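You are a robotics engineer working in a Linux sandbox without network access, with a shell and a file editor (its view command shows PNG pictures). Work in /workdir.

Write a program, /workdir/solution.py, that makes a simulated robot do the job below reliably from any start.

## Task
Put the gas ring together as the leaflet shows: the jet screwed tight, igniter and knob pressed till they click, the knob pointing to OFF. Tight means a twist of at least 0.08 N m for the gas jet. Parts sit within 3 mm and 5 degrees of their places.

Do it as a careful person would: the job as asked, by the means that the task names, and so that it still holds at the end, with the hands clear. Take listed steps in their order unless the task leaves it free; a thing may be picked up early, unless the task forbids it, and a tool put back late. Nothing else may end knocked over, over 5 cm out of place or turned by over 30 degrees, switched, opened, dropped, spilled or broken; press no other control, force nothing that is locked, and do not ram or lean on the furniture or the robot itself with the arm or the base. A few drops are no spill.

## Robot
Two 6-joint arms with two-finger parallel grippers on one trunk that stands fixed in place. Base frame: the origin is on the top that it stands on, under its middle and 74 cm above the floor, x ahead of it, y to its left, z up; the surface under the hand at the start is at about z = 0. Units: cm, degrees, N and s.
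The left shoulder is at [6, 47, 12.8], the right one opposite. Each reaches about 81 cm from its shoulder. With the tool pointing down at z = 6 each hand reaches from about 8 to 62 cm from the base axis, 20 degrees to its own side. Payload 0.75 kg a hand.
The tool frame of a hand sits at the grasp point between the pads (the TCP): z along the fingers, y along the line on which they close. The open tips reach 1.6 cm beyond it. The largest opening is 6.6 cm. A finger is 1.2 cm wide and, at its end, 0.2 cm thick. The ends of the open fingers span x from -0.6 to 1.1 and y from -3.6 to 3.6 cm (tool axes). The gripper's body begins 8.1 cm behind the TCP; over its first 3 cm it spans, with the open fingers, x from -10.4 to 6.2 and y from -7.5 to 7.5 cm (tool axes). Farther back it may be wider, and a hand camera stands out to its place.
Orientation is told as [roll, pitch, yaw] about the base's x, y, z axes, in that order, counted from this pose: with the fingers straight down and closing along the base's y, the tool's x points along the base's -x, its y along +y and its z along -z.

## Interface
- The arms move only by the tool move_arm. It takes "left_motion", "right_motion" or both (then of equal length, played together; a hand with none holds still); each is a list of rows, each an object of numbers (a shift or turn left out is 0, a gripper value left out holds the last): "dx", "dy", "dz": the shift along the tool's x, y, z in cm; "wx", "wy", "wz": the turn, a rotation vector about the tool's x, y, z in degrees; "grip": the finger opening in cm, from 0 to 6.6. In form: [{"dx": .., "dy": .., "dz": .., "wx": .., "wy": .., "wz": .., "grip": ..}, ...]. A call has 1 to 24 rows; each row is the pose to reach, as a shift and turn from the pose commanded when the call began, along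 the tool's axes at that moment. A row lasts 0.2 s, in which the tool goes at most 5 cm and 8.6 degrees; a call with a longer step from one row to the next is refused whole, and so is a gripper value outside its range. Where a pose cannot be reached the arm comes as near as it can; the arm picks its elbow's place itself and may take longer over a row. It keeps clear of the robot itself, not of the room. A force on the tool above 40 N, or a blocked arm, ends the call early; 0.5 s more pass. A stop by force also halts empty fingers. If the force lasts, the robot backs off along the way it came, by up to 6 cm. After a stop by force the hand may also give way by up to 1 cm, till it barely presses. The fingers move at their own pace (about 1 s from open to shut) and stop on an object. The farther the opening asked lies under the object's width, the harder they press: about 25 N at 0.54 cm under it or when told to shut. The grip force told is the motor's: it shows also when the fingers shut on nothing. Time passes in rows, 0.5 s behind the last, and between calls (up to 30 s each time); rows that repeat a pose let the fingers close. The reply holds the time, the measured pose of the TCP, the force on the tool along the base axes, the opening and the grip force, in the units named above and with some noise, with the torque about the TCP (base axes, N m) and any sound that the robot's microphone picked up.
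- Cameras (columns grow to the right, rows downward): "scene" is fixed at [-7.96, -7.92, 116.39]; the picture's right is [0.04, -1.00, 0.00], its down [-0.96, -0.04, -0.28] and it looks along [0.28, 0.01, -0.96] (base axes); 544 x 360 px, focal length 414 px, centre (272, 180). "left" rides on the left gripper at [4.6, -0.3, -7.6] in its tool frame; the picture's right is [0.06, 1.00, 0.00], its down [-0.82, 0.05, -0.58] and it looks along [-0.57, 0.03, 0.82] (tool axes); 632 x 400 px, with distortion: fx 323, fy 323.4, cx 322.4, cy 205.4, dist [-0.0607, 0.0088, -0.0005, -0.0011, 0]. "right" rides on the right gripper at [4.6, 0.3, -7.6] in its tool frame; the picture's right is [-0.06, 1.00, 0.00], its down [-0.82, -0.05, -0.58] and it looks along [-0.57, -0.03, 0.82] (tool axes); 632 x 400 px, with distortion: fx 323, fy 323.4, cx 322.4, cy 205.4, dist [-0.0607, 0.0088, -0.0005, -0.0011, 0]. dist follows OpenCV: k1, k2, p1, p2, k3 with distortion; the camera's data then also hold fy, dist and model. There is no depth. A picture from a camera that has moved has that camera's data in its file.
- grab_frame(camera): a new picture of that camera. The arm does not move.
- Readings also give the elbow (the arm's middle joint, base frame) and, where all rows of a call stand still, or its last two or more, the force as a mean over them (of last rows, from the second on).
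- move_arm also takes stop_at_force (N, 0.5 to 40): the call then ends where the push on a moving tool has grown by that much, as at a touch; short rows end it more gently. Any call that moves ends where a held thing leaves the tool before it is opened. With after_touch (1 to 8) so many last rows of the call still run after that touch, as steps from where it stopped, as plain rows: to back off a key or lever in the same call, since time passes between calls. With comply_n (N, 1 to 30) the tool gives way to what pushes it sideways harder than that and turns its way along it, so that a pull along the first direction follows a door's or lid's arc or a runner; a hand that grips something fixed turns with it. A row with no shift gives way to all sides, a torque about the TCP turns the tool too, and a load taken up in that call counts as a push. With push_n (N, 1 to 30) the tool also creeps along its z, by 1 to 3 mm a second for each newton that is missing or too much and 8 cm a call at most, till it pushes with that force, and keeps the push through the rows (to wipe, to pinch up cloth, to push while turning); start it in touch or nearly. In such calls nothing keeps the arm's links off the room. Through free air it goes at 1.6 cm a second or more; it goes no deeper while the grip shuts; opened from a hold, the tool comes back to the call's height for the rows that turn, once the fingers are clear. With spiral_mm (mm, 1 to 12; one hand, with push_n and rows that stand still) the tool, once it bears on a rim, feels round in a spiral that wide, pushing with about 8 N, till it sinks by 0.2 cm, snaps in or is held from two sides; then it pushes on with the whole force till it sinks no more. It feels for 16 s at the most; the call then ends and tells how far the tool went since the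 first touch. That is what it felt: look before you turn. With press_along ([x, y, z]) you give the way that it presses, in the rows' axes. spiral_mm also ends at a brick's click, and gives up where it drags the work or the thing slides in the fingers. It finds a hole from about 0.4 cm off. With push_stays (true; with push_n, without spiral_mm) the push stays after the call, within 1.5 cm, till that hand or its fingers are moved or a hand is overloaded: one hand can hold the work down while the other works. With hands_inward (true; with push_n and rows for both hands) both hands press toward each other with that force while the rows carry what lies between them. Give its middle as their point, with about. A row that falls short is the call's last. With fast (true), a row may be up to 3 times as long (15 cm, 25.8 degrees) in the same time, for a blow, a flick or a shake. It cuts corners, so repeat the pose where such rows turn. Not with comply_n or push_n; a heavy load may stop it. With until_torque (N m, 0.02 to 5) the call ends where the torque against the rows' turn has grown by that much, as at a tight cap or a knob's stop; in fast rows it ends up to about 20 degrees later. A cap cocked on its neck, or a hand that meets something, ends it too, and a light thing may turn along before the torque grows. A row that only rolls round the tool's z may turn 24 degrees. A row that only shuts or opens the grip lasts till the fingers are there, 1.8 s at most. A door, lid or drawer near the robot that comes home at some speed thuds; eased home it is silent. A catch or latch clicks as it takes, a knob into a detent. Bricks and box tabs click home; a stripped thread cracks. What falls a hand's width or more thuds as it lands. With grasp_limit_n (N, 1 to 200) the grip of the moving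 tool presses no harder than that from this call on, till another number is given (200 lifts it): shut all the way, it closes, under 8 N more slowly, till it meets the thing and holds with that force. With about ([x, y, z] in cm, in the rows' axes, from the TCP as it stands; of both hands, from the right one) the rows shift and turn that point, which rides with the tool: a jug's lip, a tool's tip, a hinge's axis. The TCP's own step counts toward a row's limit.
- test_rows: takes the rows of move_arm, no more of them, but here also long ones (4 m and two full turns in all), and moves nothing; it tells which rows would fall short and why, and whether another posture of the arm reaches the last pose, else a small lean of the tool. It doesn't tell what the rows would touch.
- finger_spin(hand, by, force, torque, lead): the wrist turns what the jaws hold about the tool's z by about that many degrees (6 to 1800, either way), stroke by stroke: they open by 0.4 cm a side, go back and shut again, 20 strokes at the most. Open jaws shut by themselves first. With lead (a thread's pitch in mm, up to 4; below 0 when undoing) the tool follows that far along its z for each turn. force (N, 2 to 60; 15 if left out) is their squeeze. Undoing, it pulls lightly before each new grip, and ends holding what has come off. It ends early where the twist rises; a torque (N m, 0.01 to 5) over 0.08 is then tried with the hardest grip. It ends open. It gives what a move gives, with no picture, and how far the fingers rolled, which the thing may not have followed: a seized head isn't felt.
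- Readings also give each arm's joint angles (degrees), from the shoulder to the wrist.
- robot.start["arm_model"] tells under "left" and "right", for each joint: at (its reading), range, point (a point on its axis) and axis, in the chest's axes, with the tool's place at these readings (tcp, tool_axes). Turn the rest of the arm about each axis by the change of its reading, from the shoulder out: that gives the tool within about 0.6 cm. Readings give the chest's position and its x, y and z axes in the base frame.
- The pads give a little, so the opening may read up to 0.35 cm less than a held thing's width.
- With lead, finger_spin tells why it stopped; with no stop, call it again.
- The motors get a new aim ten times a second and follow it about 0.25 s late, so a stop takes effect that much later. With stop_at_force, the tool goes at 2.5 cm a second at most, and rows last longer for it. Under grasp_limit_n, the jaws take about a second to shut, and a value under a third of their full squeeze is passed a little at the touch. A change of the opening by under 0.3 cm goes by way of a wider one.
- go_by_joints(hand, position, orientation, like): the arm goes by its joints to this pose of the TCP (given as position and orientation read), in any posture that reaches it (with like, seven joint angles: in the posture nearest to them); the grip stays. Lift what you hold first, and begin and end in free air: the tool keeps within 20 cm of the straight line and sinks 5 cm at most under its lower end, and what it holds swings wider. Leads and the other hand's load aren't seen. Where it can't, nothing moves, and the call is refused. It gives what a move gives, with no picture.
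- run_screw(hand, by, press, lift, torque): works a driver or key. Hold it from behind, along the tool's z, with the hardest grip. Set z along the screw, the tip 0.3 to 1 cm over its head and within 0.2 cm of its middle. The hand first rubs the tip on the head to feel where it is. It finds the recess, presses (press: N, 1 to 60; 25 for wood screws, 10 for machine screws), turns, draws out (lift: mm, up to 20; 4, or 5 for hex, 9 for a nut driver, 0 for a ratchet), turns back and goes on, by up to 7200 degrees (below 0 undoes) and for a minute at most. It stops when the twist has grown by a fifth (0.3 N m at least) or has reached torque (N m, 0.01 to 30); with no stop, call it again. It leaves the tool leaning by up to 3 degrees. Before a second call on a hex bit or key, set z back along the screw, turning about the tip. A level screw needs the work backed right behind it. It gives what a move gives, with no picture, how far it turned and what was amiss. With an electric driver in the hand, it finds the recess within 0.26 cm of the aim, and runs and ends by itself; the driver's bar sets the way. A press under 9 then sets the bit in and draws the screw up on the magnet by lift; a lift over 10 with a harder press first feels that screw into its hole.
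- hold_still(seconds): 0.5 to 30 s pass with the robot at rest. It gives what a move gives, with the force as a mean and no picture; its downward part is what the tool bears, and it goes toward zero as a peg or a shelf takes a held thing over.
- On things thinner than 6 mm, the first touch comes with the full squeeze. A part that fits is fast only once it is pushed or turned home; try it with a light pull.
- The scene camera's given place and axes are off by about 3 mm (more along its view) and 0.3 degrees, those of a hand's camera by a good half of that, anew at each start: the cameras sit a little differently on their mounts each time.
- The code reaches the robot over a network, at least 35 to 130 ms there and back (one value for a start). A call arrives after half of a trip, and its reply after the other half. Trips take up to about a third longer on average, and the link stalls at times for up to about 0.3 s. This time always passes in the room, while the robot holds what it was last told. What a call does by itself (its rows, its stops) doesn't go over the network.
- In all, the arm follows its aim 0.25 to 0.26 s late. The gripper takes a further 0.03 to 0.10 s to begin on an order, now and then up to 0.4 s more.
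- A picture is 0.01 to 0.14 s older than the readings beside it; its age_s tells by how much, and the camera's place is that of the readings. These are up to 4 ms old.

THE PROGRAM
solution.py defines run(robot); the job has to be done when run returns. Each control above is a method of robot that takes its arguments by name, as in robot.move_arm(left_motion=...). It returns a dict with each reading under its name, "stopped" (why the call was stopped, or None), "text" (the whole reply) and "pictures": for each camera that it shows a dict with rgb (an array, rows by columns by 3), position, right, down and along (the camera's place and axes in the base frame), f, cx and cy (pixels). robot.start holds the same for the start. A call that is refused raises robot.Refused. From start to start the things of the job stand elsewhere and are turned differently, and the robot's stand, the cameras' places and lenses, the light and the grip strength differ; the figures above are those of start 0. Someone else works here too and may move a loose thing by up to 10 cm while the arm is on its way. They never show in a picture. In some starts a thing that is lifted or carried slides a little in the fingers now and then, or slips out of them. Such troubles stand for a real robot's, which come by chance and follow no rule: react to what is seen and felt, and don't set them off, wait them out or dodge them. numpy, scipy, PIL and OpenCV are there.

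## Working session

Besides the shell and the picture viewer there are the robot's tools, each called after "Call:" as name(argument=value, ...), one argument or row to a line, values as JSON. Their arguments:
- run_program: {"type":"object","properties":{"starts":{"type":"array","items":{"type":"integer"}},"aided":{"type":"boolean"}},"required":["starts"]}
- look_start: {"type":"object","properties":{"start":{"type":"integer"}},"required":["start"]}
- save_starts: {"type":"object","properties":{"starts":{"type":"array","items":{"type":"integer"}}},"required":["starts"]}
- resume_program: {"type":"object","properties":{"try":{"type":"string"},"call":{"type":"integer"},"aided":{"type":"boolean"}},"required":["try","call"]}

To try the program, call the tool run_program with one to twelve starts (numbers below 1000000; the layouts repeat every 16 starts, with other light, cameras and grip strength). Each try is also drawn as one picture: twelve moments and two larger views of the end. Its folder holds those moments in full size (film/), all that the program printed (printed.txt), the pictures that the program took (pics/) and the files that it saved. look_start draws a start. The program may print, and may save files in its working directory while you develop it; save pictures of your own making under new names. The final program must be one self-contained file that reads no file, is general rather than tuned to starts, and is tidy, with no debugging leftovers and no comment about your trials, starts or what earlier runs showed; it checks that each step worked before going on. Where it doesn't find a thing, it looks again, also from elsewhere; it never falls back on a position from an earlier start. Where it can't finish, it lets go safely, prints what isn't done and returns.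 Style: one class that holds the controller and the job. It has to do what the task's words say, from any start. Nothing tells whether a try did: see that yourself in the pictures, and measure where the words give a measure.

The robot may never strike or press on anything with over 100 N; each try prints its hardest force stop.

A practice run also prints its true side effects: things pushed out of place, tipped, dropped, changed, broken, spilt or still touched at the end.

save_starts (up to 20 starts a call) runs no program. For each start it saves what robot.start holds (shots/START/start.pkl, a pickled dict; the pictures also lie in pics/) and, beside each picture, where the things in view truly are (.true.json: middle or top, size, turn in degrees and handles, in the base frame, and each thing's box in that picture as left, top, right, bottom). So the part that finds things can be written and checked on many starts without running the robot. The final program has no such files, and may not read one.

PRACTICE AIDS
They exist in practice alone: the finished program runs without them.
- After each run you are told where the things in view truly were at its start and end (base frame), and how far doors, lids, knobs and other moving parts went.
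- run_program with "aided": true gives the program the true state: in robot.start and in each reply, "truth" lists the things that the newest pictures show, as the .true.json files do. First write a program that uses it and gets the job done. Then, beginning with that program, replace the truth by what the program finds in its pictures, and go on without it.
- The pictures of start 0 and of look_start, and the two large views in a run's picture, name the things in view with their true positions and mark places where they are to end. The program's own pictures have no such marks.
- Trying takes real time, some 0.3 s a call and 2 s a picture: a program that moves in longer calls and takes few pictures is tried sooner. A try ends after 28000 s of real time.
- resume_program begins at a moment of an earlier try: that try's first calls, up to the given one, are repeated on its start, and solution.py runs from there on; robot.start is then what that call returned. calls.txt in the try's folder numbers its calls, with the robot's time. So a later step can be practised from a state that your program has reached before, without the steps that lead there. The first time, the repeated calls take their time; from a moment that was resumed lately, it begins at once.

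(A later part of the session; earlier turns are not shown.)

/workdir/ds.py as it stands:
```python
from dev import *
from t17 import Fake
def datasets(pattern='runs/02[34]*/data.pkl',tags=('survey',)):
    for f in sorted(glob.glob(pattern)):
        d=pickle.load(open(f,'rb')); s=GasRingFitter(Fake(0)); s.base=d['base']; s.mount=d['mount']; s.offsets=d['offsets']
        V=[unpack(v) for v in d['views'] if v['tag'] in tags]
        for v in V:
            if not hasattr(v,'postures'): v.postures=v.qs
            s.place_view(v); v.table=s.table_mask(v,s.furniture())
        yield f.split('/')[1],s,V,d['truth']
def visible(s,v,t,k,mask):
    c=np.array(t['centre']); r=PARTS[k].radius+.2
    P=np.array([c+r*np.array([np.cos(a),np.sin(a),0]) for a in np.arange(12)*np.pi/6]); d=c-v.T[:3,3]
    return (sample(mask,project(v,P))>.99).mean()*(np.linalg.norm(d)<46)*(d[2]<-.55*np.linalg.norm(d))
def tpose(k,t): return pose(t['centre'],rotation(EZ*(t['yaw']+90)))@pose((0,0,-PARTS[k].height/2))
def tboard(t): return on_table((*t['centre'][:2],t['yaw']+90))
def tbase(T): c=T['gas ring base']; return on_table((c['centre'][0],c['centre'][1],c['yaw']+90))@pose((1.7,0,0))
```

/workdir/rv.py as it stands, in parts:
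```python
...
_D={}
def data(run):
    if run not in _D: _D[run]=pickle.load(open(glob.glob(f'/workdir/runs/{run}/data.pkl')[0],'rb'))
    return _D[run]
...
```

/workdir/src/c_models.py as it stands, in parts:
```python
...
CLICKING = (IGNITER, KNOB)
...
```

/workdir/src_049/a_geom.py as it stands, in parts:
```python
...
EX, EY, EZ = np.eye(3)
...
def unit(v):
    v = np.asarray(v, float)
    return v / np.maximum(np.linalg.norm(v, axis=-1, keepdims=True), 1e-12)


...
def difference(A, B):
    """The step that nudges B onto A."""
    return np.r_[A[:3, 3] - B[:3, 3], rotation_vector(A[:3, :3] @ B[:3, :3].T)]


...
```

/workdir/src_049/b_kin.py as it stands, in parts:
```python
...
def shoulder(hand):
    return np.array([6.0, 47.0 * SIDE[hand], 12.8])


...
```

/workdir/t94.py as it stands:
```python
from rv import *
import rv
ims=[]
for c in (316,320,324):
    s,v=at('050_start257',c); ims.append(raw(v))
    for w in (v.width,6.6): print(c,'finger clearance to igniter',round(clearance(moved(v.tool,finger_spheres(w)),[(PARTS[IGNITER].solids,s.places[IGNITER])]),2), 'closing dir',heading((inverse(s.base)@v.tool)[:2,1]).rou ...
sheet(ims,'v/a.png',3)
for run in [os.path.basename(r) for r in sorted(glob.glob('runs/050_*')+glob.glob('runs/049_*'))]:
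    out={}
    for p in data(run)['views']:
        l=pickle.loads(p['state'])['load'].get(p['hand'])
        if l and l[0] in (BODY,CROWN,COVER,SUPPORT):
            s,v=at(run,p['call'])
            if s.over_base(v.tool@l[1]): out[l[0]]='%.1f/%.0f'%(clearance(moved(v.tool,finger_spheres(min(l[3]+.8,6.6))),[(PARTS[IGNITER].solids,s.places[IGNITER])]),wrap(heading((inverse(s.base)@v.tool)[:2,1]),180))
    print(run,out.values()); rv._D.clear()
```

View /workdir/v/a.png

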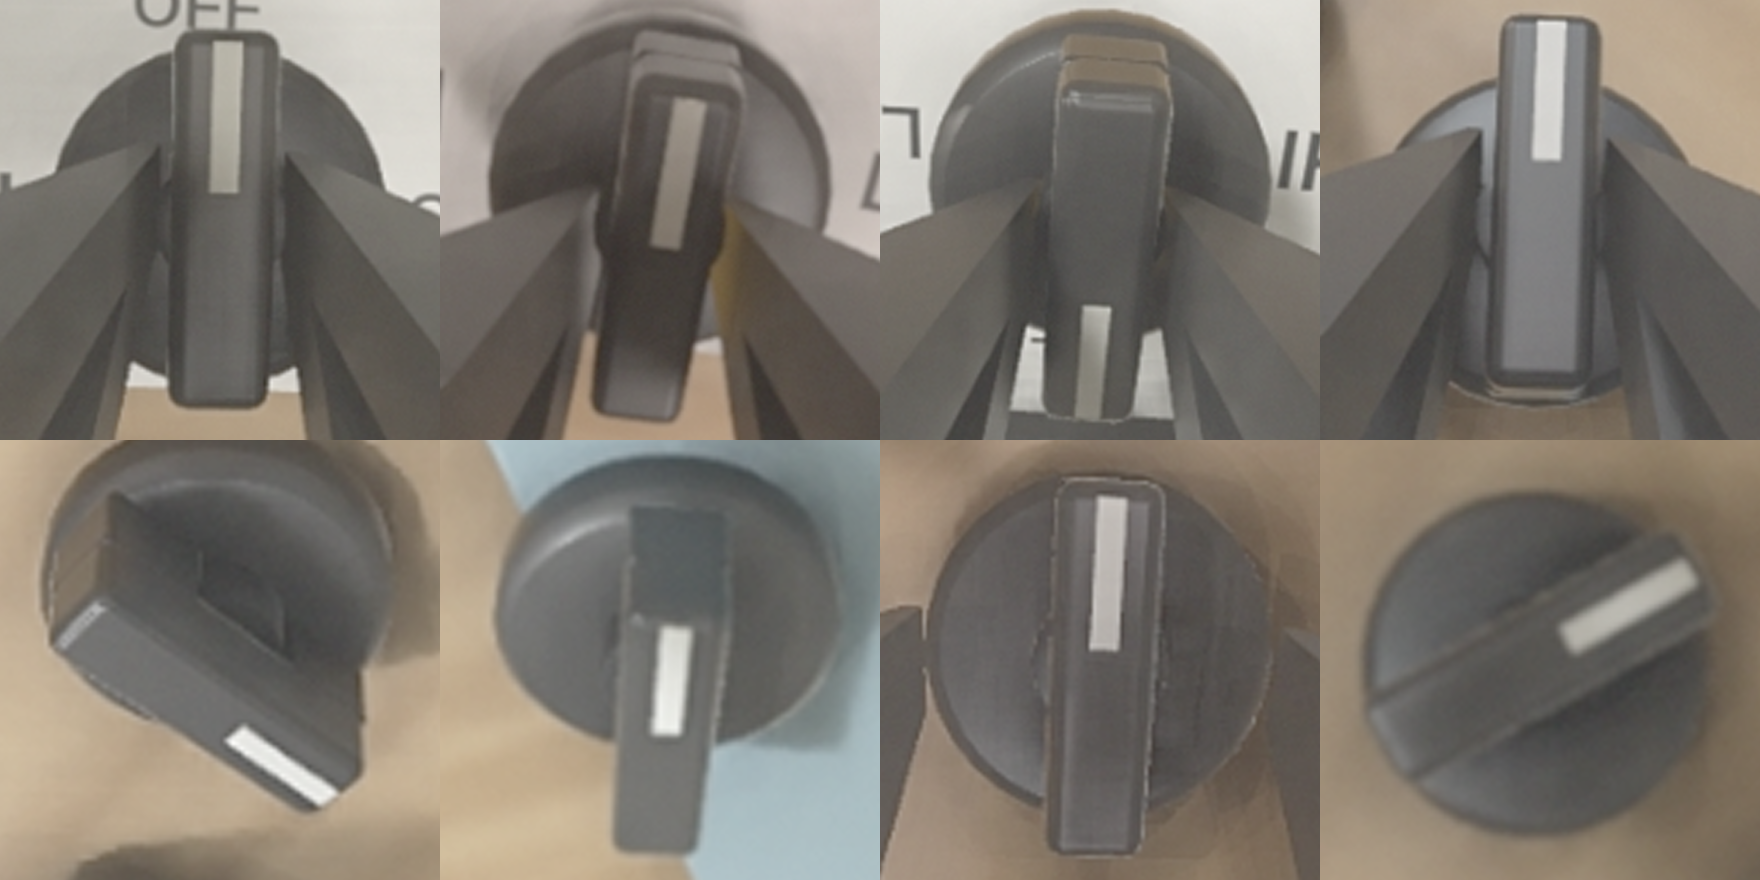

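```bash
cd /workdir && sed -i 's/heading((inverse(s.base)@v.tool)\[:2,1\]).round())/round(heading((inverse(s.base)@v.tool)[:2,1])))/; s/ims.append(raw(v))/ims.append(raw(v)[:300,110:530])/' t94.py && python t94.py
```

```text
316 finger clearance to igniter 1.5 closing dir 135
316 finger clearance to igniter 1.5 closing dir 135
320 finger clearance to igniter 1.5 closing dir 132
320 finger clearance to igniter 1.5 closing dir 132
324 finger clearance to igniter 1.5 closing dir 134
324 finger clearance to igniter 1.5 closing dir 134
049_start227 dict_values(['1.3/-45', '1.0/-30', '0.9/15', '1.5/90'])
049_start239 dict_values(['0.8/-45', '1.5/44', '1.0/-15', '1.5/-90'])
049_start240 dict_values(['1.5/-45', '1.5/75', '1.5/-60', '1.1/1'])
049_start241 dict_values(['1.5/-46', '0.8/-30', '1.5/-60', '1.5/-89'])
049_start243 dict_values(['1.4/-45', '1.2/-30', '0.9/15', '1.5/89'])
049_start246 dict_values(['1.5/-45', '1.5/60', '0.6/0', '1.5/90'])
049_start252 dict_values(['1.5/-45', '1.1/-30', '0.6/0', '1.3/-0'])
049_start255 dict_values(['1.1/-45', '1.5/45', '1.2/-15', '1.0/-1'])
050_start256 dict_values(['0.9/-30', '0.9/-30', '1.1/0', '1.5/90'])
050_start257 dict_values(['1.4/-45', '1.5/-48', '0.8/14', '1.0/-0'])
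050_start258 dict_values(['1.2/-45', '1.2/-30', '1.5/-90'])
050_start259 dict_values(['1.5/-45', '1.5/-45', '0.8/-0', '1.0/1'])
050_start260 dict_values(['1.5/-45', '0.9/-30', '1.5/75', '1.5/90'])
050_start261 dict_values(['1.3/-45', '1.3/-45', '1.2/-15', '1.1/0'])
050_start262 dict_values(['1.5/-45', '1.5/60', '0.7/-15', '1.5/89'])
050_start263 dict_values([])
```

View /workdir/v/a.png

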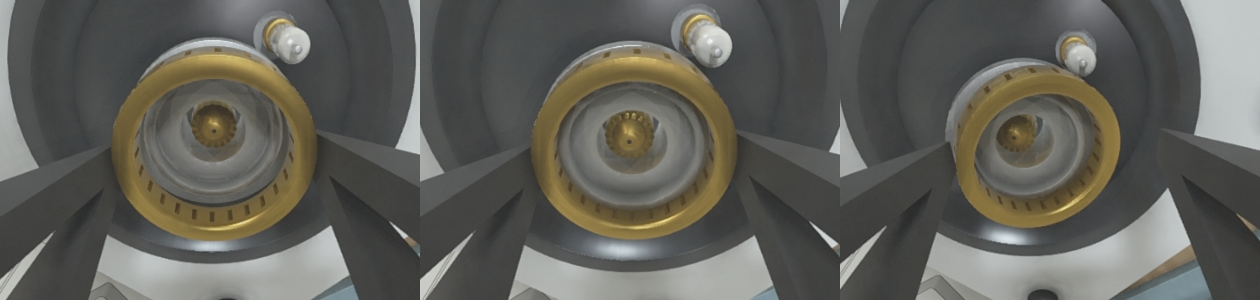

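```bash
cd /workdir && cat > t95.py <<'E'
from rv import *
import rv,re
R={}
for run in [os.path.basename(r) for r in sorted(glob.glob('runs/050_*')+glob.glob('runs/04[3489]_*'))]:
    vs=data(run)['views']; sp=[int(m) for m in re.findall(r'SPIRAL.*#(\d+)',open(f'runs/{run}/log.txt').read())]
    for p,p2 in zip(vs,vs[1:]):
        l=pickle.loads(p['state'])['load'].get(p['hand']); l2=pickle.loads(p2['state'])['load'].get(p['hand'])
        if l and not l2 and p2['tag']=='held '+l[0] and l[0] not in CLICKING and p2['call']-p['call']<6:
            d=difference(p2['tool'],p['tool'])[:3]; y=d@p['tool'][:3,1]; out=unit((p['tool'][:3,3]-shoulder(p['hand']))*(1,1,0))
            R.setdefault((p['call']-1 in sp,l[0]),[]).append((y,d@out,d@np.cross(EZ,out),d[2],abs(out@p['tool'][:3,1])))
    rv._D.clear()
for k,r in sorted(R.items()):
    r=np.array(r); print(k,len(r),'|y| mean %.2f max %.2f'%(np.abs(r[:,0]).mean(),np.abs(r[:,0]).max()),'radial %.2f+-%.2f tang %.2f+-%.2f up %.2f'%(r[:,1].mean(),r[:,1].std(),r[:,2].mean(),r[:,2].std(),r[:,3].mean()),'align %.2f'%r[:,4].mean())
E
python t95.py; sed -n 1,67p src/b_kin.py | grep -n "def friction_band" -A22
```

```text
(False, 'burner body') 33 |y| mean 0.06 max 0.19 radial 0.09+-0.09 tang 0.01+-0.07 up 3.21 align 0.23
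(False, 'burner cover') 34 |y| mean 0.09 max 0.37 radial 0.04+-0.11 tang 0.01+-0.17 up 3.31 align 0.46
(False, 'drip bowl') 34 |y| mean 0.05 max 0.20 radial 0.09+-0.09 tang -0.01+-0.06 up 3.28 align 0.32
(False, 'flame crown') 33 |y| mean 0.06 max 0.23 radial 0.07+-0.09 tang -0.02+-0.13 up 3.23 align 0.28
(False, 'gas jet') 28 |y| mean 0.05 max 0.18 radial 0.09+-0.09 tang -0.01+-0.06 up 3.30 align 0.23
(False, 'pan support') 30 |y| mean 0.14 max 0.30 radial 0.17+-0.13 tang -0.01+-0.07 up 3.43 align 0.68
(True, 'burner body') 4 |y| mean 0.13 max 0.33 radial -0.09+-0.01 tang -0.10+-0.15 up 2.48 align 0.24
(True, 'burner cover') 1 |y| mean 0.02 max 0.02 radial 0.06+-0.00 tang 0.05+-0.00 up 3.29 align 0.72
(True, 'drip bowl') 5 |y| mean 0.28 max 0.77 radial -0.33+-0.20 tang -0.25+-0.28 up 2.30 align 0.11
(True, 'flame crown') 3 |y| mean 0.53 max 1.48 radial -0.14+-0.14 tang 0.56+-0.77 up 2.58 align 0.22
(True, 'gas jet') 10 |y| mean 0.07 max 0.20 radial -0.16+-0.08 tang -0.01+-0.06 up 2.55 align 0.18
(True, 'pan support') 4 |y| mean 0.25 max 0.88 radial 0.02+-0.11 tang 0.20+-0.35 up 3.38 align 0.48
53:def friction_band(hand, q, laden):
54-    """Middle and half width of the band in which each joint rests beside its command (degrees):
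55-    gravity pulls it off, the more with a heavy part in the hand, and friction grows with that load."""
56-    upper, fore, rolled, wrist, tool = arm_frames(hand, q)
57-    outward, hang = np.cross(upper[:3, 1], EZ), np.cross(EZ, tool[:3, 2] - 0.25 * tool[:3, 0])
58-    elbow = 0.55 * fore[:3, 2] @ outward + 0.25 * tool[:3, 2] @ outward
59-    sag = np.array([0, 0.9 * np.sin(np.radians(q[1] + 11.3)) + 0.8 * elbow + 0.3 * laden, elbow + 0.7 * laden,
60-                    -0.55 * SIDE[hand] * hang @ rolled[:3, 2], 0.55 * hang @ wrist[:3, 1], 0])
61-    return sag, np.array([0.18, 0.25, 0.2, 0.18, 0.17, 0.2]) + 0.5 * np.abs(sag)
62-
63-
64-def jacobian(hand, q, point=(0, 0, 0)):
65-    """The step (cm, degrees) of a point of the tool for one degree of each joint."""
66-    T = forward(hand, q) @ pose(point)
67-    return np.array([difference(forward(hand, q + d) @ pose(point), T) for d in 0.01 * np.eye(6)]).T / 0.01
```

```bash
cd /workdir; ls; wc -l src/*.py; cat build.py; cat summ.sh; cat dev_solution.py
```

```text
B.pkl
R.pkl
__pycache__
ba0.pkl
ba0.py
baseP.pkl
basefits2.pkl
bound.pkl
bound2.pkl
build.py
dev.py
dev_solution.py
ds.py
e1.py
e_sink.py
ed.py
exp.py
exp2.py
final.py
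final_035.py
final_039.py
final_043.py
final_049.py
knob.pkl
layouts.pkl
lib0.py
lib1.py
mont.py
mount.pkl
pics
runs
rv.py
shapefit.py
shots
solution.py
src
src_044
src_049
src_bak1
start0
summ.sh
t1.py
t10.py
t11.py
t12.py
t13.py
t14.py
t15.py
t16.py
t17.py
t18.py
t19.py
t2.py
t20.py
t21.py
t22.py
t23.py
t24.py
t25.py
t26.py
t27.py
t28.py
t29.py
t3.py
t30.py
t31.py
t32.py
t33.py
t34.py
t35.py
t36.py
t37.py
t38.py
t39.py
t4.py
t40.py
t41.py
t42.py
t43.py
t44.py
t45.py
t46.py
t47.py
t48.py
t49.py
t5.py
t50.py
t51.py
t52.py
t53.py
t54.py
t55.py
t56.py
t57.py
t58.py
t59.py
t6.py
t60.py
t61.py
t62.py
t63.py
t64.py
t65.py
t66.py
t67.py
t68.py
t69.py
t7.py
t70.py
t71.py
t72.py
t73.py
t74.py
t75.py
t76.py
t77.py
t78.py
t79.py
t8.py
t80.py
t81.py
t82.py
t83.py
t84.py
t85.py
t86.py
t87.py
t88.py
t89.py
t9.py
t90.py
t91.py
t92.py
t93.py
t94.py
t95.py
v
   279 src/a_geom.py
    67 src/b_kin.py
   170 src/c_models.py
   118 src/d_vision.py
   102 src/d_world.py
   195 src/d_xfind.py
   290 src/e_ctrl.py
   221 src/f_plan.py
   130 src/g_see.py
   305 src/g_survey.py
   309 src/h_job.py
     4 src/z_run.py
  2190 total
import glob
src=''.join(open(f).read() for f in sorted(glob.glob('/workdir/src/[a-z]_*.py')))
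open('/workdir/final.py','w').write(src); compile(src,'final.py','exec'); print(len(src.splitlines()),'lines')
for d in /workdir/runs/$1_*; do echo "== $(basename $d) $(date -r $d/solution.py +%T) $(date -r $d/log.txt +%T)"; grep -h "TROUBLE\|^END\|^survey\|search\|tell_ends\|failed\|press_home False\|Error\|INSPECT.*False" $d/log.txt | cut -c1-140; grep -h "CHECKPOINT" $d/log.txt | awk '{printf "%s:%s ",$2,$(NF-1)}'; echo; grep -h "twist" $d/log.txt | awk '{printf "%s%s ",$4,substr($5,1,1)} END{print $10}'; done
import sys; sys.path.insert(0,'/workdir')
from exp import *
def run(robot): dev_run(robot)
```

```bash
cd /workdir; cat src/e_ctrl.py
```

```text
class Trouble(Exception):
    """A step did not work out."""


class GasRingFitter:
    """Drives both arms and puts the gas ring together."""

    def __init__(self, robot):
        self.robot = robot
        self.reply = robot.start
        self.offsets = {hand: np.zeros(6) for hand in HANDS}
        self.mount = dict(CAMERA_MOUNT)
        self.command = {hand: self.read_pose(hand) for hand in HANDS}
        self.command_known = dict.fromkeys(HANDS, False)
        self.pushed = {hand: np.zeros(6) for hand in HANDS}
        self.masks = {}
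        self.lenses = {}
        self.heard = ""
        self.busy = None
        self.chance = np.random.default_rng(0)
        self.base = None
        self.base_lost = False
        self.wall = shoulder("left")[1] + 11
        self.boards = []
        self.places = {}
        self.load = dict.fromkeys(HANDS)
        self.fitted = []
        self.handled = set()
        self.clicked = set()
        self.tried = []
        self.barred = []
        self.goes = 0
        self.searches = 0
        self.trouble = ""

    # ------------------------------------------------------------ readings

    def read_pose(self, hand):
        return pose(self.reply[hand + "_position"], tool_axes(self.reply[hand + "_orientation"]))

    def motor_angles(self, hand, read=None):
        q = joints_for(hand, self.read_pose(hand) if read is None else read)
        return np.delete(self.reply[hand + "_joint angles"], 2) if q is None else q

    def joints(self, hand):
        """The true joint angles: the motors' readings and their calibrated offsets."""
        return self.motor_angles(hand) + self.offsets[hand]

    def tool(self, hand):
        return forward(hand, self.joints(hand))

    def short_of(self, hand, goal):
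        """How far the tool is above that pose."""
        return self.tool(hand)[2, 3] - goal[2, 3]

    def width(self, hand):
        return float(self.reply[hand + "_width"])

    def force(self, hand):
        return np.array(self.reply[hand + "_contact_force"], float)

    def laden(self, hand):
        return self.load[hand] is not None and self.load[hand].name == SUPPORT

    def band(self, hand, q):
        return friction_band(hand, q, self.laden(hand))

    def note(self, reply):
        self.reply = reply
        self.heard += " ".join(line for line in reply["text"].lower().splitlines() if "heard" in line)
        for hand, load in self.load.items():
            if load and ("left the tool" in reply["text"] or self.width(hand) < 0.45 * load.hold.width):
                self.load[hand], self.places[load.name] = None, self.dropped(load.name, self.tool(hand) @ load.in_tool)
                self.lose_command(hand)
                raise Trouble("the %s slipped out of the fingers" % load.name)
        return reply

    # ------------------------------------------------------------ moving

    def play(self, hand, commands, grip=None, **options):
        """Sends commanded poses as rows. True if the arm went through all of them."""
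        start, rows = self.command[hand], []
        for T in commands:
            local = inverse(start) @ T
            rows.append(dict(zip(("dx", "dy", "dz", "wx", "wy", "wz"), map(float, np.r_[local[:3, 3], rotation_vector(local)]))))
            if grip is not None:
                rows[-1]["grip"] = float(grip)
        reply = self.note(self.robot.move_arm(**{hand + "_motion": rows}, **options))
        through = not reply["stopped"] and "out of reach" not in reply["text"]
        if through and not {"push_n", "comply_n"} & set(options):
            self.command[hand] = commands[-1]
        else:
            self.lose_command(hand)
        return through

    def lose_command(self, hand):
        self.command[hand] = self.read_pose(hand)
        self.command_known[hand] = False
        self.pushed[hand] = np.zeros(6)

    def relax(self, hand):
        """Sets the command to where it just bears the arm, so that the hand stays where it is and presses on nothing.
        An outstretched elbow is bent a little, lest it flip over."""
        q = self.motor_angles(hand)
        q = q - self.band(hand, q)[0] + max(21 - q[2], 0) * np.array([0, -0.55, 1, 0, -0.45, 0])
        T = forward(hand, q)
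        self.pushed[hand] = np.zeros(6)
        if self.command_known[hand] and np.linalg.norm(difference(T, self.command[hand]) / (4, 4, 4, 7, 7, 7)) < 1 and self.play(hand, [T]):
            return
        angles = Rotation.from_matrix(T[:3, :3] @ TOOL_DOWN).as_euler("xyz", degrees=True)
        self.note(self.robot.go_by_joints(hand=hand, position=T[:3, 3].tolist(), orientation=angles.tolist(), like=np.insert(q, 2, 0).tolist()))
        self.command[hand], self.command_known[hand] = T, True

    def lead_for(self, hand, q, way):
        """How far each joint trails its command while it moves that way."""
        sag, half = self.band(hand, q)
        return sag - 0.85 * way * half

    def follow(self, hand, path, grip=None, step=3.5, **options):
        """Runs through true joint angles, with the commands led so that sag and friction cancel."""
        here = self.motor_angles(hand)
        commanded = joints_for(hand, self.command[hand])
        trail = np.zeros(6) if commanded is None else here - commanded
        aims, previous, way = [], here, self.pushed[hand].copy()
        sag = self.band(hand, here)[0]
        for q in path:
            q = q - self.offsets[hand]
            reach = difference(forward(hand, q), forward(hand, previous))
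            count = int(np.ceil(max(np.linalg.norm(reach[:3]) / step, np.abs(q - previous).max() / 7.5,
                                    np.linalg.norm(reach[3:]) / 7.5, 1e-6)))
            moves = np.abs(q - previous) > 0.03
            again = moves & (np.sign(q - previous) == way)
            way = np.where(moves, np.sign(q - previous), way)
            for between in np.linspace(previous, q, count + 1)[1:]:
                now = self.band(hand, between)[0]
                trail, sag = trail + now - sag, now
                lead = self.lead_for(hand, between, way)
                loaded = again & (way * (trail - lead) < 0) & (np.abs(q - here).max() < 2)
                trail = np.where(moves & ~loaded, lead, trail)
                aims.append(forward(hand, between - trail))
            previous = q
        commands = [self.command[hand]]
        for aim in aims:
            gap = difference(aim, commands[-1])
            count = int(np.ceil(max(np.linalg.norm(gap[:3]) / 4.8, np.linalg.norm(gap[3:]) / 8.3, 1e-6)))
            commands += [nudged(commands[-1], gap * (i + 1) / count) for i in range(count)]
        for first in range(1, len(commands), 24):
            if not self.play(hand, commands[first:first + 24], grip, **options):
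                if "robot's body" in self.reply["text"]:
                    self.barred.append((hand, forward(hand, path[-1])))
                return False
        self.pushed[hand] = way
        return True

    def line(self, hand, goal, start=None, spacing=1.0):
        """Joint angles along the straight line to a tool pose, or None where the arm cannot follow it."""
        start = self.tool(hand) if start is None else start
        gap = difference(goal, start)
        count = int(np.ceil(max(np.linalg.norm(gap[:3]) / spacing, np.linalg.norm(gap[3:]) / 5, 1e-6)))
        path = [joints_for(hand, nudged(start, gap * (i + 1) / count)) for i in range(count)]
        return None if any(q is None for q in path) else path

    def glide(self, hand, goal, spacing=1.0, **options):
        path = self.line(hand, goal, spacing=spacing)
        if path is None:
            raise Trouble("the %s arm does not reach" % hand)
        return self.follow(hand, path, **options)

    def creep(self, hand, step):
        """A small step of some joints. A joint that turns back may fall short, but does not overshoot.
        The friction of shoulder and elbow is less well known, so it is made up for only where they turn back."""
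        q, commanded = self.motor_angles(hand), joints_for(hand, self.command[hand])
        if commanded is None:
            raise Trouble("the %s arm is at the end of its reach" % hand)
        way = np.sign(step) * (np.abs(step) > 0.02)
        sag, half = self.band(hand, q)
        onward, afresh = commanded + step * np.abs(way), q + step - sag + 0.65 * way * half
        slack = (way * (afresh - onward) > 0) & ((way != self.pushed[hand]) | (np.arange(6) > 2))
        self.pushed[hand] = np.where(way == 0, self.pushed[hand], way)
        aim = np.where(slack, afresh, onward)
        count = int(np.ceil(max(np.abs(aim - commanded).max() / 1.5, 1)))
        return self.play(hand, [forward(hand, between) for between in np.linspace(commanded, aim, count + 1)[1:]])

    def steer(self, hand, goal, point, within=0.03, slack=0.15, tries=8):
        """Brings a point of the tool to where it lies with the tool at goal, within slack in height.
        The wrist has least friction, so it makes the sideways corrections. The shoulder alone sets the height,
        but the elbow lifts a heavy part. Goes no lower than where it bears on something, and gives up where the hand tilts."""
        start, goal = self.tool(hand), goal @ pose(point)
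        for remaining in range(tries, -1, -1):
            if self.force(hand)[2] > 7:
                self.relax(hand)
                goal[2, 3] = max(goal[2, 3], apply(self.tool(hand), point)[2])
            q = self.joints(hand)
            miss = difference(goal, forward(hand, q) @ pose(point))
            if np.linalg.norm(miss[:2]) < within and abs(miss[2]) < slack and abs(miss[5]) < 0.4:
                return True
            if not remaining:
                return np.linalg.norm(miss[:2]) < 3 * within
            if angle_between(start[:3, 2], forward(hand, q)[:3, 2]) > (1.5 if self.laden(hand) else 3):
                return False
            lifter = 2 if self.laden(hand) and miss[2] > 0 else 1
            joints, axes = ([lifter, 3, 4, 5], [0, 1, 2, 5]) if abs(miss[2]) > 0.7 * slack else ([3, 4, 5], [0, 1, 5])
            step = np.zeros(6)
            step[joints] = np.linalg.lstsq(jacobian(hand, q, point)[np.ix_(axes, joints)], miss[axes], rcond=1e-2)[0]
            if not self.creep(hand, step / max(np.abs(step[:3]).max() / 1.2, 1)):
                raise Trouble("the %s hand met something" % hand)

    def push(self, hand, depth, step=0.3, **options):
        """Moves the command straight down (up, if depth is below zero)."""
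        count = int(np.ceil(abs(depth) / step))
        return self.play(hand, [shifted(self.command[hand], -depth * (i + 1) / count * EZ) for i in range(count)], **options)

    def roll(self, hand, degrees, step, **options):
        """Turns the last joint alone; above zero, it turns a screw in."""
        count = int(np.ceil(max(abs(degrees) / step, 1)))
        return self.play(hand, [self.command[hand] @ turned(EZ, degrees * (i + 1) / count) for i in range(count)], **options)

    def set_grip(self, hand, opening, **options):
        self.play(hand, [self.command[hand]], opening, **options)
        return self.width(hand)

    # ------------------------------------------------------------ looking

    def grab(self, camera):
        return make_view(self.robot.grab_frame(camera=camera)["pictures"][camera])

    def look(self, hand):
        """A picture of that hand's camera, at its calibrated place, with the fingers masked."""
        view = self.grab(hand)
        view.hand, view.width, view.postures = hand, self.width(hand), {each: self.joints(each) for each in HANDS}
        view.angles = self.motor_angles(hand, view.T @ inverse(CAMERA_MOUNT[hand]))
        return self.place_view(view)

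    def place_view(self, view):
        view.tool = forward(view.hand, view.angles + self.offsets[view.hand])
        view.T = view.tool @ self.mount[view.hand]
        key = (view.hand, round(view.width, 1))
        if key not in self.masks:
            height, width = view.free.shape
            rays = camera_rays(view, np.mgrid[0:height:2, 0:width:2][::-1].reshape(2, -1).T + 0.5)
            mount = self.mount[view.hand]
            clear = cast(finger_solids(key[1], True), mount[:3, 3], rays @ mount[:3, :3].T)[1] < 0
            clear = cv2.resize(clear.reshape((height + 1) // 2, -1).astype(np.float32), (width, height), interpolation=cv2.INTER_NEAREST)
            self.masks[key] = cv2.erode(clear, np.ones((3, 3), np.uint8))
        view.free, view.slopes = self.masks[key], {}
        view.grey = np.array(tones(4 * view.rgb[view.free < 0.5].mean(0)))
        if view.width > WIDE - 0.2:
            inner = cv2.erode(view.free, np.ones((31, 31), np.uint8), borderValue=0)
            self.lenses[view.hand] = Record(lens=view.lens, dist=view.dist, free=inner)
        return view

    # ------------------------------------------------------------ calibration

    def calibrate_mount(self, hand, views):
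        """Where the camera sits on the hand, from the edges of the fingers."""
        sights = [(Record(**{**vars(view), "free": np.ones_like(view.free)}), finger_solids(view.width),
                   lambda x: inverse(nudged(CAMERA_MOUNT[hand], x)), ()) for view in views]
        step, _, _ = fit_edges(sights, np.zeros(6), lambda x: x / [0.12, 0.12, 0.12, 0.17, 0.17, 0.17], (20, 12, 6, 3, 2), 5)
        self.mount[hand] = nudged(CAMERA_MOUNT[hand], step)
        self.masks = {}

    def see_base(self, view, guess):
        """The base's pose in the camera, with its covariance, or None."""
        seen = max((search_shift(view, BASE, turned(EZ, roll) @ inverse(view.T) @ guess, 60, 4, (), 10) for roll in (-6, -3, 0, 3, 6)),
                   key=lambda found: found[0])[1]
        step, covariance, (match,) = fit_edges([(view, BASE, lambda x: pose(x[:3], rotation(x[3:])) @ seen, ())],
                                               np.zeros(6), lambda x: x / (1, 1, 1, 3, 3, 3), (12, 8, 5, 3, 2, 2))
        if match.share < 0.6 or match.count < 60:
            return None
        return Record(hand=view.hand, angles=view.angles, seen=pose(step[:3], rotation(step[3:])) @ seen, covariance=covariance)

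    def solve_offsets(self, sightings):
        """The joint offsets of both arms and the base's place that explain all sightings of the base best."""
        slack = np.diag(np.square([0.04, 0.04, 0.04, 0.12, 0.12, 0.12]))
        scales = [np.linalg.inv(np.linalg.cholesky(s.covariance + slack)) for s in sightings]
        start = np.r_[np.zeros(12), self.base[:2, 3], heading(self.base[:2, 0])]
        spread = np.r_[np.tile([1.0, 0.5, 1.0, 2.5, 2.0, 3.5], 2), 1.0, 1.0, 1.0]

        def misses(x):
            out = [(x - start) / spread]
            for s, scale in zip(sightings, scales):
                camera = forward(s.hand, s.angles + (x[:6] if s.hand == "left" else x[6:12])) @ self.mount[s.hand]
                off = inverse(camera) @ on_table(x[12:]) @ inverse(s.seen)
                out.append(scale @ np.r_[off[:3, 3], rotation_vector(off)])
            return np.concatenate(out)

        x = least_squares(misses, start, loss="soft_l1", f_scale=2.0).x
        self.offsets, self.base = {"left": x[:6], "right": x[6:12]}, on_table(x[12:])
```

```bash
cd /workdir; sed -n 1,330p src/h_job.py
```

```text
    # ------------------------------------------------------------ taking and leaving parts

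    def approach(self, name, plan, level=None):
        """Brings the open fingers round the part, and looks at it twice on the way.
        With level, the part is known to stand with these axes."""
        hand, T = plan.hand, self.places[name] @ plan.tool
        up = self.way_up(T)
        self.travel(hand, shifted(T, HOVER * up), plan.hold.opening)
        for height, distance in ((1.9, 1.3), (0, 0.4)):
            fit = self.fit_near(name, self.places[name], [self.look(hand)], distance, (0.3, 0.3, 0.12, *[0.1 if level else 2] * 2, 3))
            if fit.quality < 0.4:
                raise Trouble("the %s is not where it was" % name)
            self.places[name] = fit.T
            goal = shifted(fit.T @ plan.tool, height * up)
            free = self.glide(hand, goal, 1.0 if height else 0.5) and (self.short_of(hand, goal) < 0.45 or self.force(hand)[2] < 4)
            if free:
                self.steer(hand, goal, plan.hold.pad, 0.08, 0.4 if height else 0.12, 3)
            if not free or self.short_of(hand, goal) > 0.6:
                raise Trouble("the %s hand met something on its way down" % hand)

    def shut_on(self, hand, grip):
        """Shuts the fingers. True if they stop at the width of this grip; else they open again."""
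        if abs(self.set_grip(hand, 0) + 0.13 - grip.width) < 0.3 + 0.02 * grip.width:
            return True
        self.set_grip(hand, grip.opening)
        return False

    def pick(self, name, plan):
        """Grips the part, lifts it and sees how it sits in the fingers."""
        hand, grip = plan.hand, plan.hold
        self.tried.append((hand, (self.places[name] @ plan.tool)[:3, 1]))
        self.approach(name, plan)
        if not self.shut_on(hand, grip):
            raise Trouble("the fingers did not close on the %s" % name)
        origin = self.places.pop(name)
        in_tool = inverse(self.tool(hand)) @ origin
        in_tool[1, 3] -= apply(in_tool @ plan.tool, grip.pad)[1]
        self.load[hand] = Record(name=name, hold=grip, in_tool=in_tool, origin=origin, base=None)
        self.handled.add(name)
        self.clicked.discard(name)
        if not self.glide(hand, shifted(self.tool(hand), 3 * EZ)):
            raise Trouble("the %s did not come up" % name)
        self.measure_load(hand, self.look(hand))

    def lower(self, hand, goal):
        """Goes down to the tool pose goal in short steps, with a lead for the elbow, which sticks.
        Returns how far above the goal the hand has come to rest."""
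        aim, unloaded = max(self.short_of(hand, goal) - 0.65, -0.15), self.force(hand)[2]
        going = self.glide(hand, nudged(shifted(goal, aim * EZ), 0.25 * jacobian(hand, self.joints(hand))[:, 2]), 0.3)
        while going and self.short_of(hand, goal) - aim < (0.3 if self.force(hand)[2] > unloaded + 3 else 0.5) and aim > -0.1:
            step = min(0.35, aim + 0.15)
            going, aim = self.push(hand, step), aim - step
        return self.short_of(hand, goal)

    def withdraw(self, hand, height=3.5):
        """Takes the hand up and off what lies between its fingers; at the end of its reach, by the shoulder alone."""
        if self.command_known[hand]:
            T, q = self.tool(hand), self.joints(hand)
            straight = self.line(hand, shifted(T, height * self.way_up(T)))
            self.follow(hand, straight or [q + np.eye(6)[1] * height / jacobian(hand, q)[2, 1]])
        else:
            self.push(hand, -height - 0.5, 1.0)
            self.relax(hand)

    def release(self, hand):
        if self.command_known[hand]:
            self.relax(hand)
        load, self.load[hand] = self.load[hand], None
        self.places[load.name] = self.tool(hand) @ load.in_tool
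        self.set_grip(hand, min(load.hold.width + 0.8, WIDE))
        self.withdraw(hand)

    def bring(self, hand, goals, height):
        """Carries the held part to that height over the best of the goals. Returns the pose that it is to have there."""
        load = self.load[hand]
        ending = self.plan_ending(hand, load.name, inverse(load.in_tool), load.hold, goals)
        if ending is None:
            raise Trouble("the %s cannot be set down as it is held" % load.name)
        self.travel(hand, shifted(ending.pose @ inverse(load.in_tool), height * EZ))
        return ending.pose

    def set_down(self, hand, goals):
        """Sets the held part down in a free place."""
        load, place = self.load[hand], self.bring(hand, goals, 2.8)
        self.measure_load(hand, self.look(hand))
        goal = place @ inverse(load.in_tool)
        self.glide(hand, shifted(goal, 0.7 * EZ))
        self.lower(hand, shifted(goal, -0.6 * EZ))
        self.release(hand)

    # ------------------------------------------------------------ fitting parts

    def seat(self, name):
        return self.base @ pose(PARTS[name].seat)

    def offset(self, name, T=None):
        """How far the part is from its seat: sideways, in height, in tilt and in turn."""
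        off = inverse(self.seat(name)) @ (self.places[name] if T is None else T)
        turn = 0 if PARTS[name].round else min(abs(wrap(heading(off[:2, 0]) - turn)) for turn in PARTS[name].turns)
        return Record(aside=np.linalg.norm(apply(off, PARTS[name].middle)[:2]), above=off[2, 3], tilt=tilt_of(off), turn=turn)

    def levelled(self, name):
        """The pose of a part that sits in its seat, freed of the errors in height and tilt."""
        off = inverse(self.seat(name)) @ self.places[name]
        return self.seat(name) @ on_table((*apply(off, PARTS[name].middle)[:2], heading(off[:2, 0])))

    def in_place(self, name):
        off = self.offset(name)
        if name in CLICKING:
            return name in self.clicked and off.aside < 0.3 and off.above < 0.35 and off.turn < 3.5
        return off.aside < 0.22 and off.above < LOOSE.get(name, 0) + 0.22 and off.tilt < (6 if name == JET else 3.5) and off.turn < 3.2

    def see_both(self, hand):
        """Measures the held part and the base in one picture. Returns the base's pose as it shows there;
        where the part has come to hide it, the base is taken to stand where it was last seen."""
        load, view = self.load[hand], self.look(hand)
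        self.measure_load(hand, view)
        seen = self.measure_base(view)
        load.base = load.base if seen is None else seen
        if load.base is None and load.name != BOWL:
            raise Trouble("the base does not show")
        return self.base if load.base is None else load.base

    def line_up(self, hand, on_base):
        """Steers the held part to just above the mouth of its seat. Returns the tool's pose with the part at on_base."""
        load, entry = self.load[hand], PARTS[self.load[hand].name].entry
        first, last = ((0.75, 0.14), (0.45, 0.09)) if self.laden(hand) else ((0.65, 0.08), (0.3, 0.05))
        for height, within in (first, last, last, last):
            target = self.see_both(hand) @ on_base
            goal, miss = target @ inverse(load.in_tool), difference(self.tool(hand) @ load.in_tool, target)
            if miss[2] > entry + height + 0.6 or np.linalg.norm(miss[3:5]) > 1.5 or np.linalg.norm(miss[:2]) > 0.5:
                self.glide(hand, shifted(goal, (entry + height + 0.2) * EZ))
            there = self.steer(hand, shifted(goal, (entry + height) * EZ), load.in_tool[:3, 3], within, 0.2)
            if there and height < 0.5 and np.linalg.norm(miss[:2]) < 0.3:
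                break
        return goal

    def feel_for_seat(self, hand, force):
        """Lets the part, which bears on a rim, feel round for its way down."""
        down = -self.command[hand][2, :3]
        self.play(hand, [self.command[hand]] * 2, push_n=force, spiral_mm=4, press_along=down.tolist())

    def press_home(self, hand, on_base):
        """Lowers the held part into its seat. True if it has clicked there, or is seen to sit."""
        load = self.load[hand]
        name, goal = load.name, shifted(self.line_up(hand, on_base), LOOSE.get(load.name, 0) * EZ)
        self.heard = ""
        if self.lower(hand, goal) > PARTS[name].home and "snap" not in self.heard:
            if np.linalg.norm(difference(self.tool(hand) @ load.in_tool, goal @ load.in_tool)[:2]) > 0.55:
                return False
            self.feel_for_seat(hand, 5)
        if name in CLICKING:
            for _ in range(5):
                if "snap" in self.heard or self.short_of(hand, goal) > 0.35 or not self.push(hand, 0.25):
                    break
            if "snap" in self.heard:
                self.clicked.add(name)
            return name in self.clicked
        seen = self.see_both(hand)
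        off = self.offset(name, self.base @ inverse(seen) @ self.tool(hand) @ load.in_tool)
        lowest = off.above - FOOT * np.radians(off.tilt) if name == SUPPORT and off.aside < 0.3 and off.tilt < 4 else off.above
        return off.aside < (0.35 if name == JET else 0.45) and lowest < LOOSE.get(name, 0) + PARTS[name].home + 0.03

    def insert(self, hand):
        """Carries the held part to the base and puts it into its seat."""
        name, entry = self.load[hand].name, PARTS[self.load[hand].name].entry
        aim = self.seat(name)
        if name in GUIDES:
            aim = shifted(aim, 0.5 * (self.places[GUIDES[name]] - aim)[:3, 3] * (1, 1, 0))
        on_base = inverse(self.base) @ self.bring(hand, [aim], entry + 2.3)
        for _ in range(3):
            if self.press_home(hand, on_base):
                self.release(hand)
                self.inspect(name, [self.look(hand)])
                if name == BOWL:
                    self.locate(name)
                return
            self.withdraw(hand, entry + 1.0)
        raise Trouble("the %s does not go into its seat" % name)

    def carry(self, name):
        """Takes the part to its seat or, where one grip cannot do that, to a better place. With each go, more awkward grips will do."""
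        start, seat, limit = self.grounded(name), self.seat(name), 8.5 + 1.5 * min(self.goes, 6)
        self.places[name] = (self.places[name] + start) / 2
        plan = self.plan_move(name, start, [seat], limit=8.5)
        detour = None if plan else self.plan_detour(name, start, seat, limit + 0.5)
        plan = plan or detour or self.plan_move(name, start, [seat], limit=limit + 9.5)
        if plan is None:
            raise Trouble("the %s cannot be gripped where it lies" % name)
        self.pick(name, plan)
        if detour:
            self.set_down(plan.hand, [plan.goal])
        else:
            self.insert(plan.hand)

    def twist_jet(self, hand, degrees, step, **options):
        """One stroke: the wrist winds back, the fingers centre and shut on the jet, turn and open.
        Returns how far they turned, and whether the torque stopped them."""
        if not self.command_known[hand]:
            self.relax(hand)
        self.roll(hand, SIDE[hand] * self.joints(hand)[5] - STROKE / 2, 23)
        T = self.tool(hand)
        self.steer(hand, shifted(T, apply(self.places[JET], SPINNING.point) - apply(T, SPINNING.pad)), SPINNING.pad, 0.1, 0.15, 3)
        if not self.shut_on(hand, SPINNING):
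            raise Trouble("the fingers did not close on the gas jet")
        before = self.joints(hand)[5]
        held = not self.roll(hand, degrees, step, **options)
        self.set_grip(hand, SPINNING.width + 1.0)
        return abs(self.joints(hand)[5] - before), held

    def screw_jet(self):
        """Turns the jet, which rests on its stub, until it withstands the twist in one fresh grip after another.
        A stop by torque swings the wrist back a little, so the last strokes have none. True if the jet is then seen to be down."""
        above = np.clip(self.offset(JET).above, 0, LOOSE[JET])
        self.places[JET] = shifted(self.seat(JET), above * EZ)
        plan = self.plan_move(JET, self.places[JET], [self.places[JET]], [SPINNING], 25)
        if plan is None:
            raise Trouble("no hand can stand over the gas jet")
        hand, firm, held, done = plan.hand, 0, False, 0.0
        self.approach(JET, plan, True)
        top = self.places[JET]
        for _ in range(20):
            if held:
                degrees, held = self.twist_jet(hand, 24, 6, until_torque=TIGHT)
                firm = firm + 1 if held else 0
            else:
                degrees, held = self.twist_jet(hand, STROKE, 12, until_torque=0.06)
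            done += degrees
            self.places[JET] = shifted(top, -min(LOOSE[JET] * done / THREAD, above) * EZ)
            if firm >= (2 if done > 0.9 * THREAD else 4):
                break
        for _ in range(2):
            self.twist_jet(hand, 15, 7.5)
        self.withdraw(hand)
        self.inspect(JET, [self.look(hand)])
        return firm >= 2 and self.offset(JET).above < 0.2

    # ------------------------------------------------------------ the job

    def attempt(self, step, *arguments):
        """Runs a step. Returns its result, or None if it ran into trouble."""
        try:
            return step(*arguments)
        except (Trouble, self.robot.Refused) as trouble:
            self.trouble = str(trouble)
            return None

    def put_aside(self, hand):
        """Frees the hand: it puts what it holds back where it was, or in a spare place."""
        load = self.load[hand]
        self.attempt(self.withdraw, hand, 2.0)
        if self.load[hand] and not self.over_base(load.origin):
            self.attempt(self.set_down, hand, [load.origin])
        if self.load[hand]:
            turns = [turned(EZ, turn) for turn in range(0, 360, 360 if PARTS[load.name].round else 30)]
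            self.attempt(self.set_down, hand, [spot @ T for spot in itertools.islice(self.spare_places(load.name), 12) for T in turns])
        if self.load[hand]:
            self.attempt(self.relax, hand)
            self.attempt(self.lower, hand, shifted(self.tool(hand), -self.tool(hand)[2, 3] * EZ))
        if self.load[hand]:
            self.attempt(self.release, hand)

    def recover(self):
        for hand in HANDS:
            if self.load[hand]:
                self.put_aside(hand)
            elif self.gap(hand, [self.joints(hand)], self.carried(hand), self.obstacles()) < 1.2:
                self.attempt(self.withdraw, hand)
        if self.base_lost:
            self.attempt(self.find_base_again)

    def try_part(self, name):
        """One go at a step of the leaflet. True if the step is then done."""
        self.locate(name)
        if not self.in_place(name):
            self.carry(name)
        return self.in_place(name) and (name != JET or self.screw_jet())

    def assemble(self, name):
        self.tried, self.searches = [], 0
        for self.goes in range(14):
            if self.attempt(self.try_part, name):
                self.fitted.append(name)
                self.places[name] = self.levelled(name)
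                return True
            self.recover()
        return False

    def get_ready(self):
        self.find_base()
        self.calibrate()
        self.survey()
        return True

    def still_in_place(self, name):
        self.locate(name)
        return self.in_place(name)

    def run(self):
        if any(self.attempt(self.get_ready) for _ in range(3)) and all(self.assemble(name) for name in PARTS):
            for name in (COVER, SUPPORT):
                if not self.attempt(self.still_in_place, name):
                    self.fitted.remove(name)
                    self.assemble(name)
        for hand in HANDS:
            self.attempt(self.park, hand)
        undone = [name for name in PARTS if name not in self.fitted]
        print("Not fitted: %s (%s)." % (", ".join(undone), self.trouble) if undone else "The gas ring is put together.")
```

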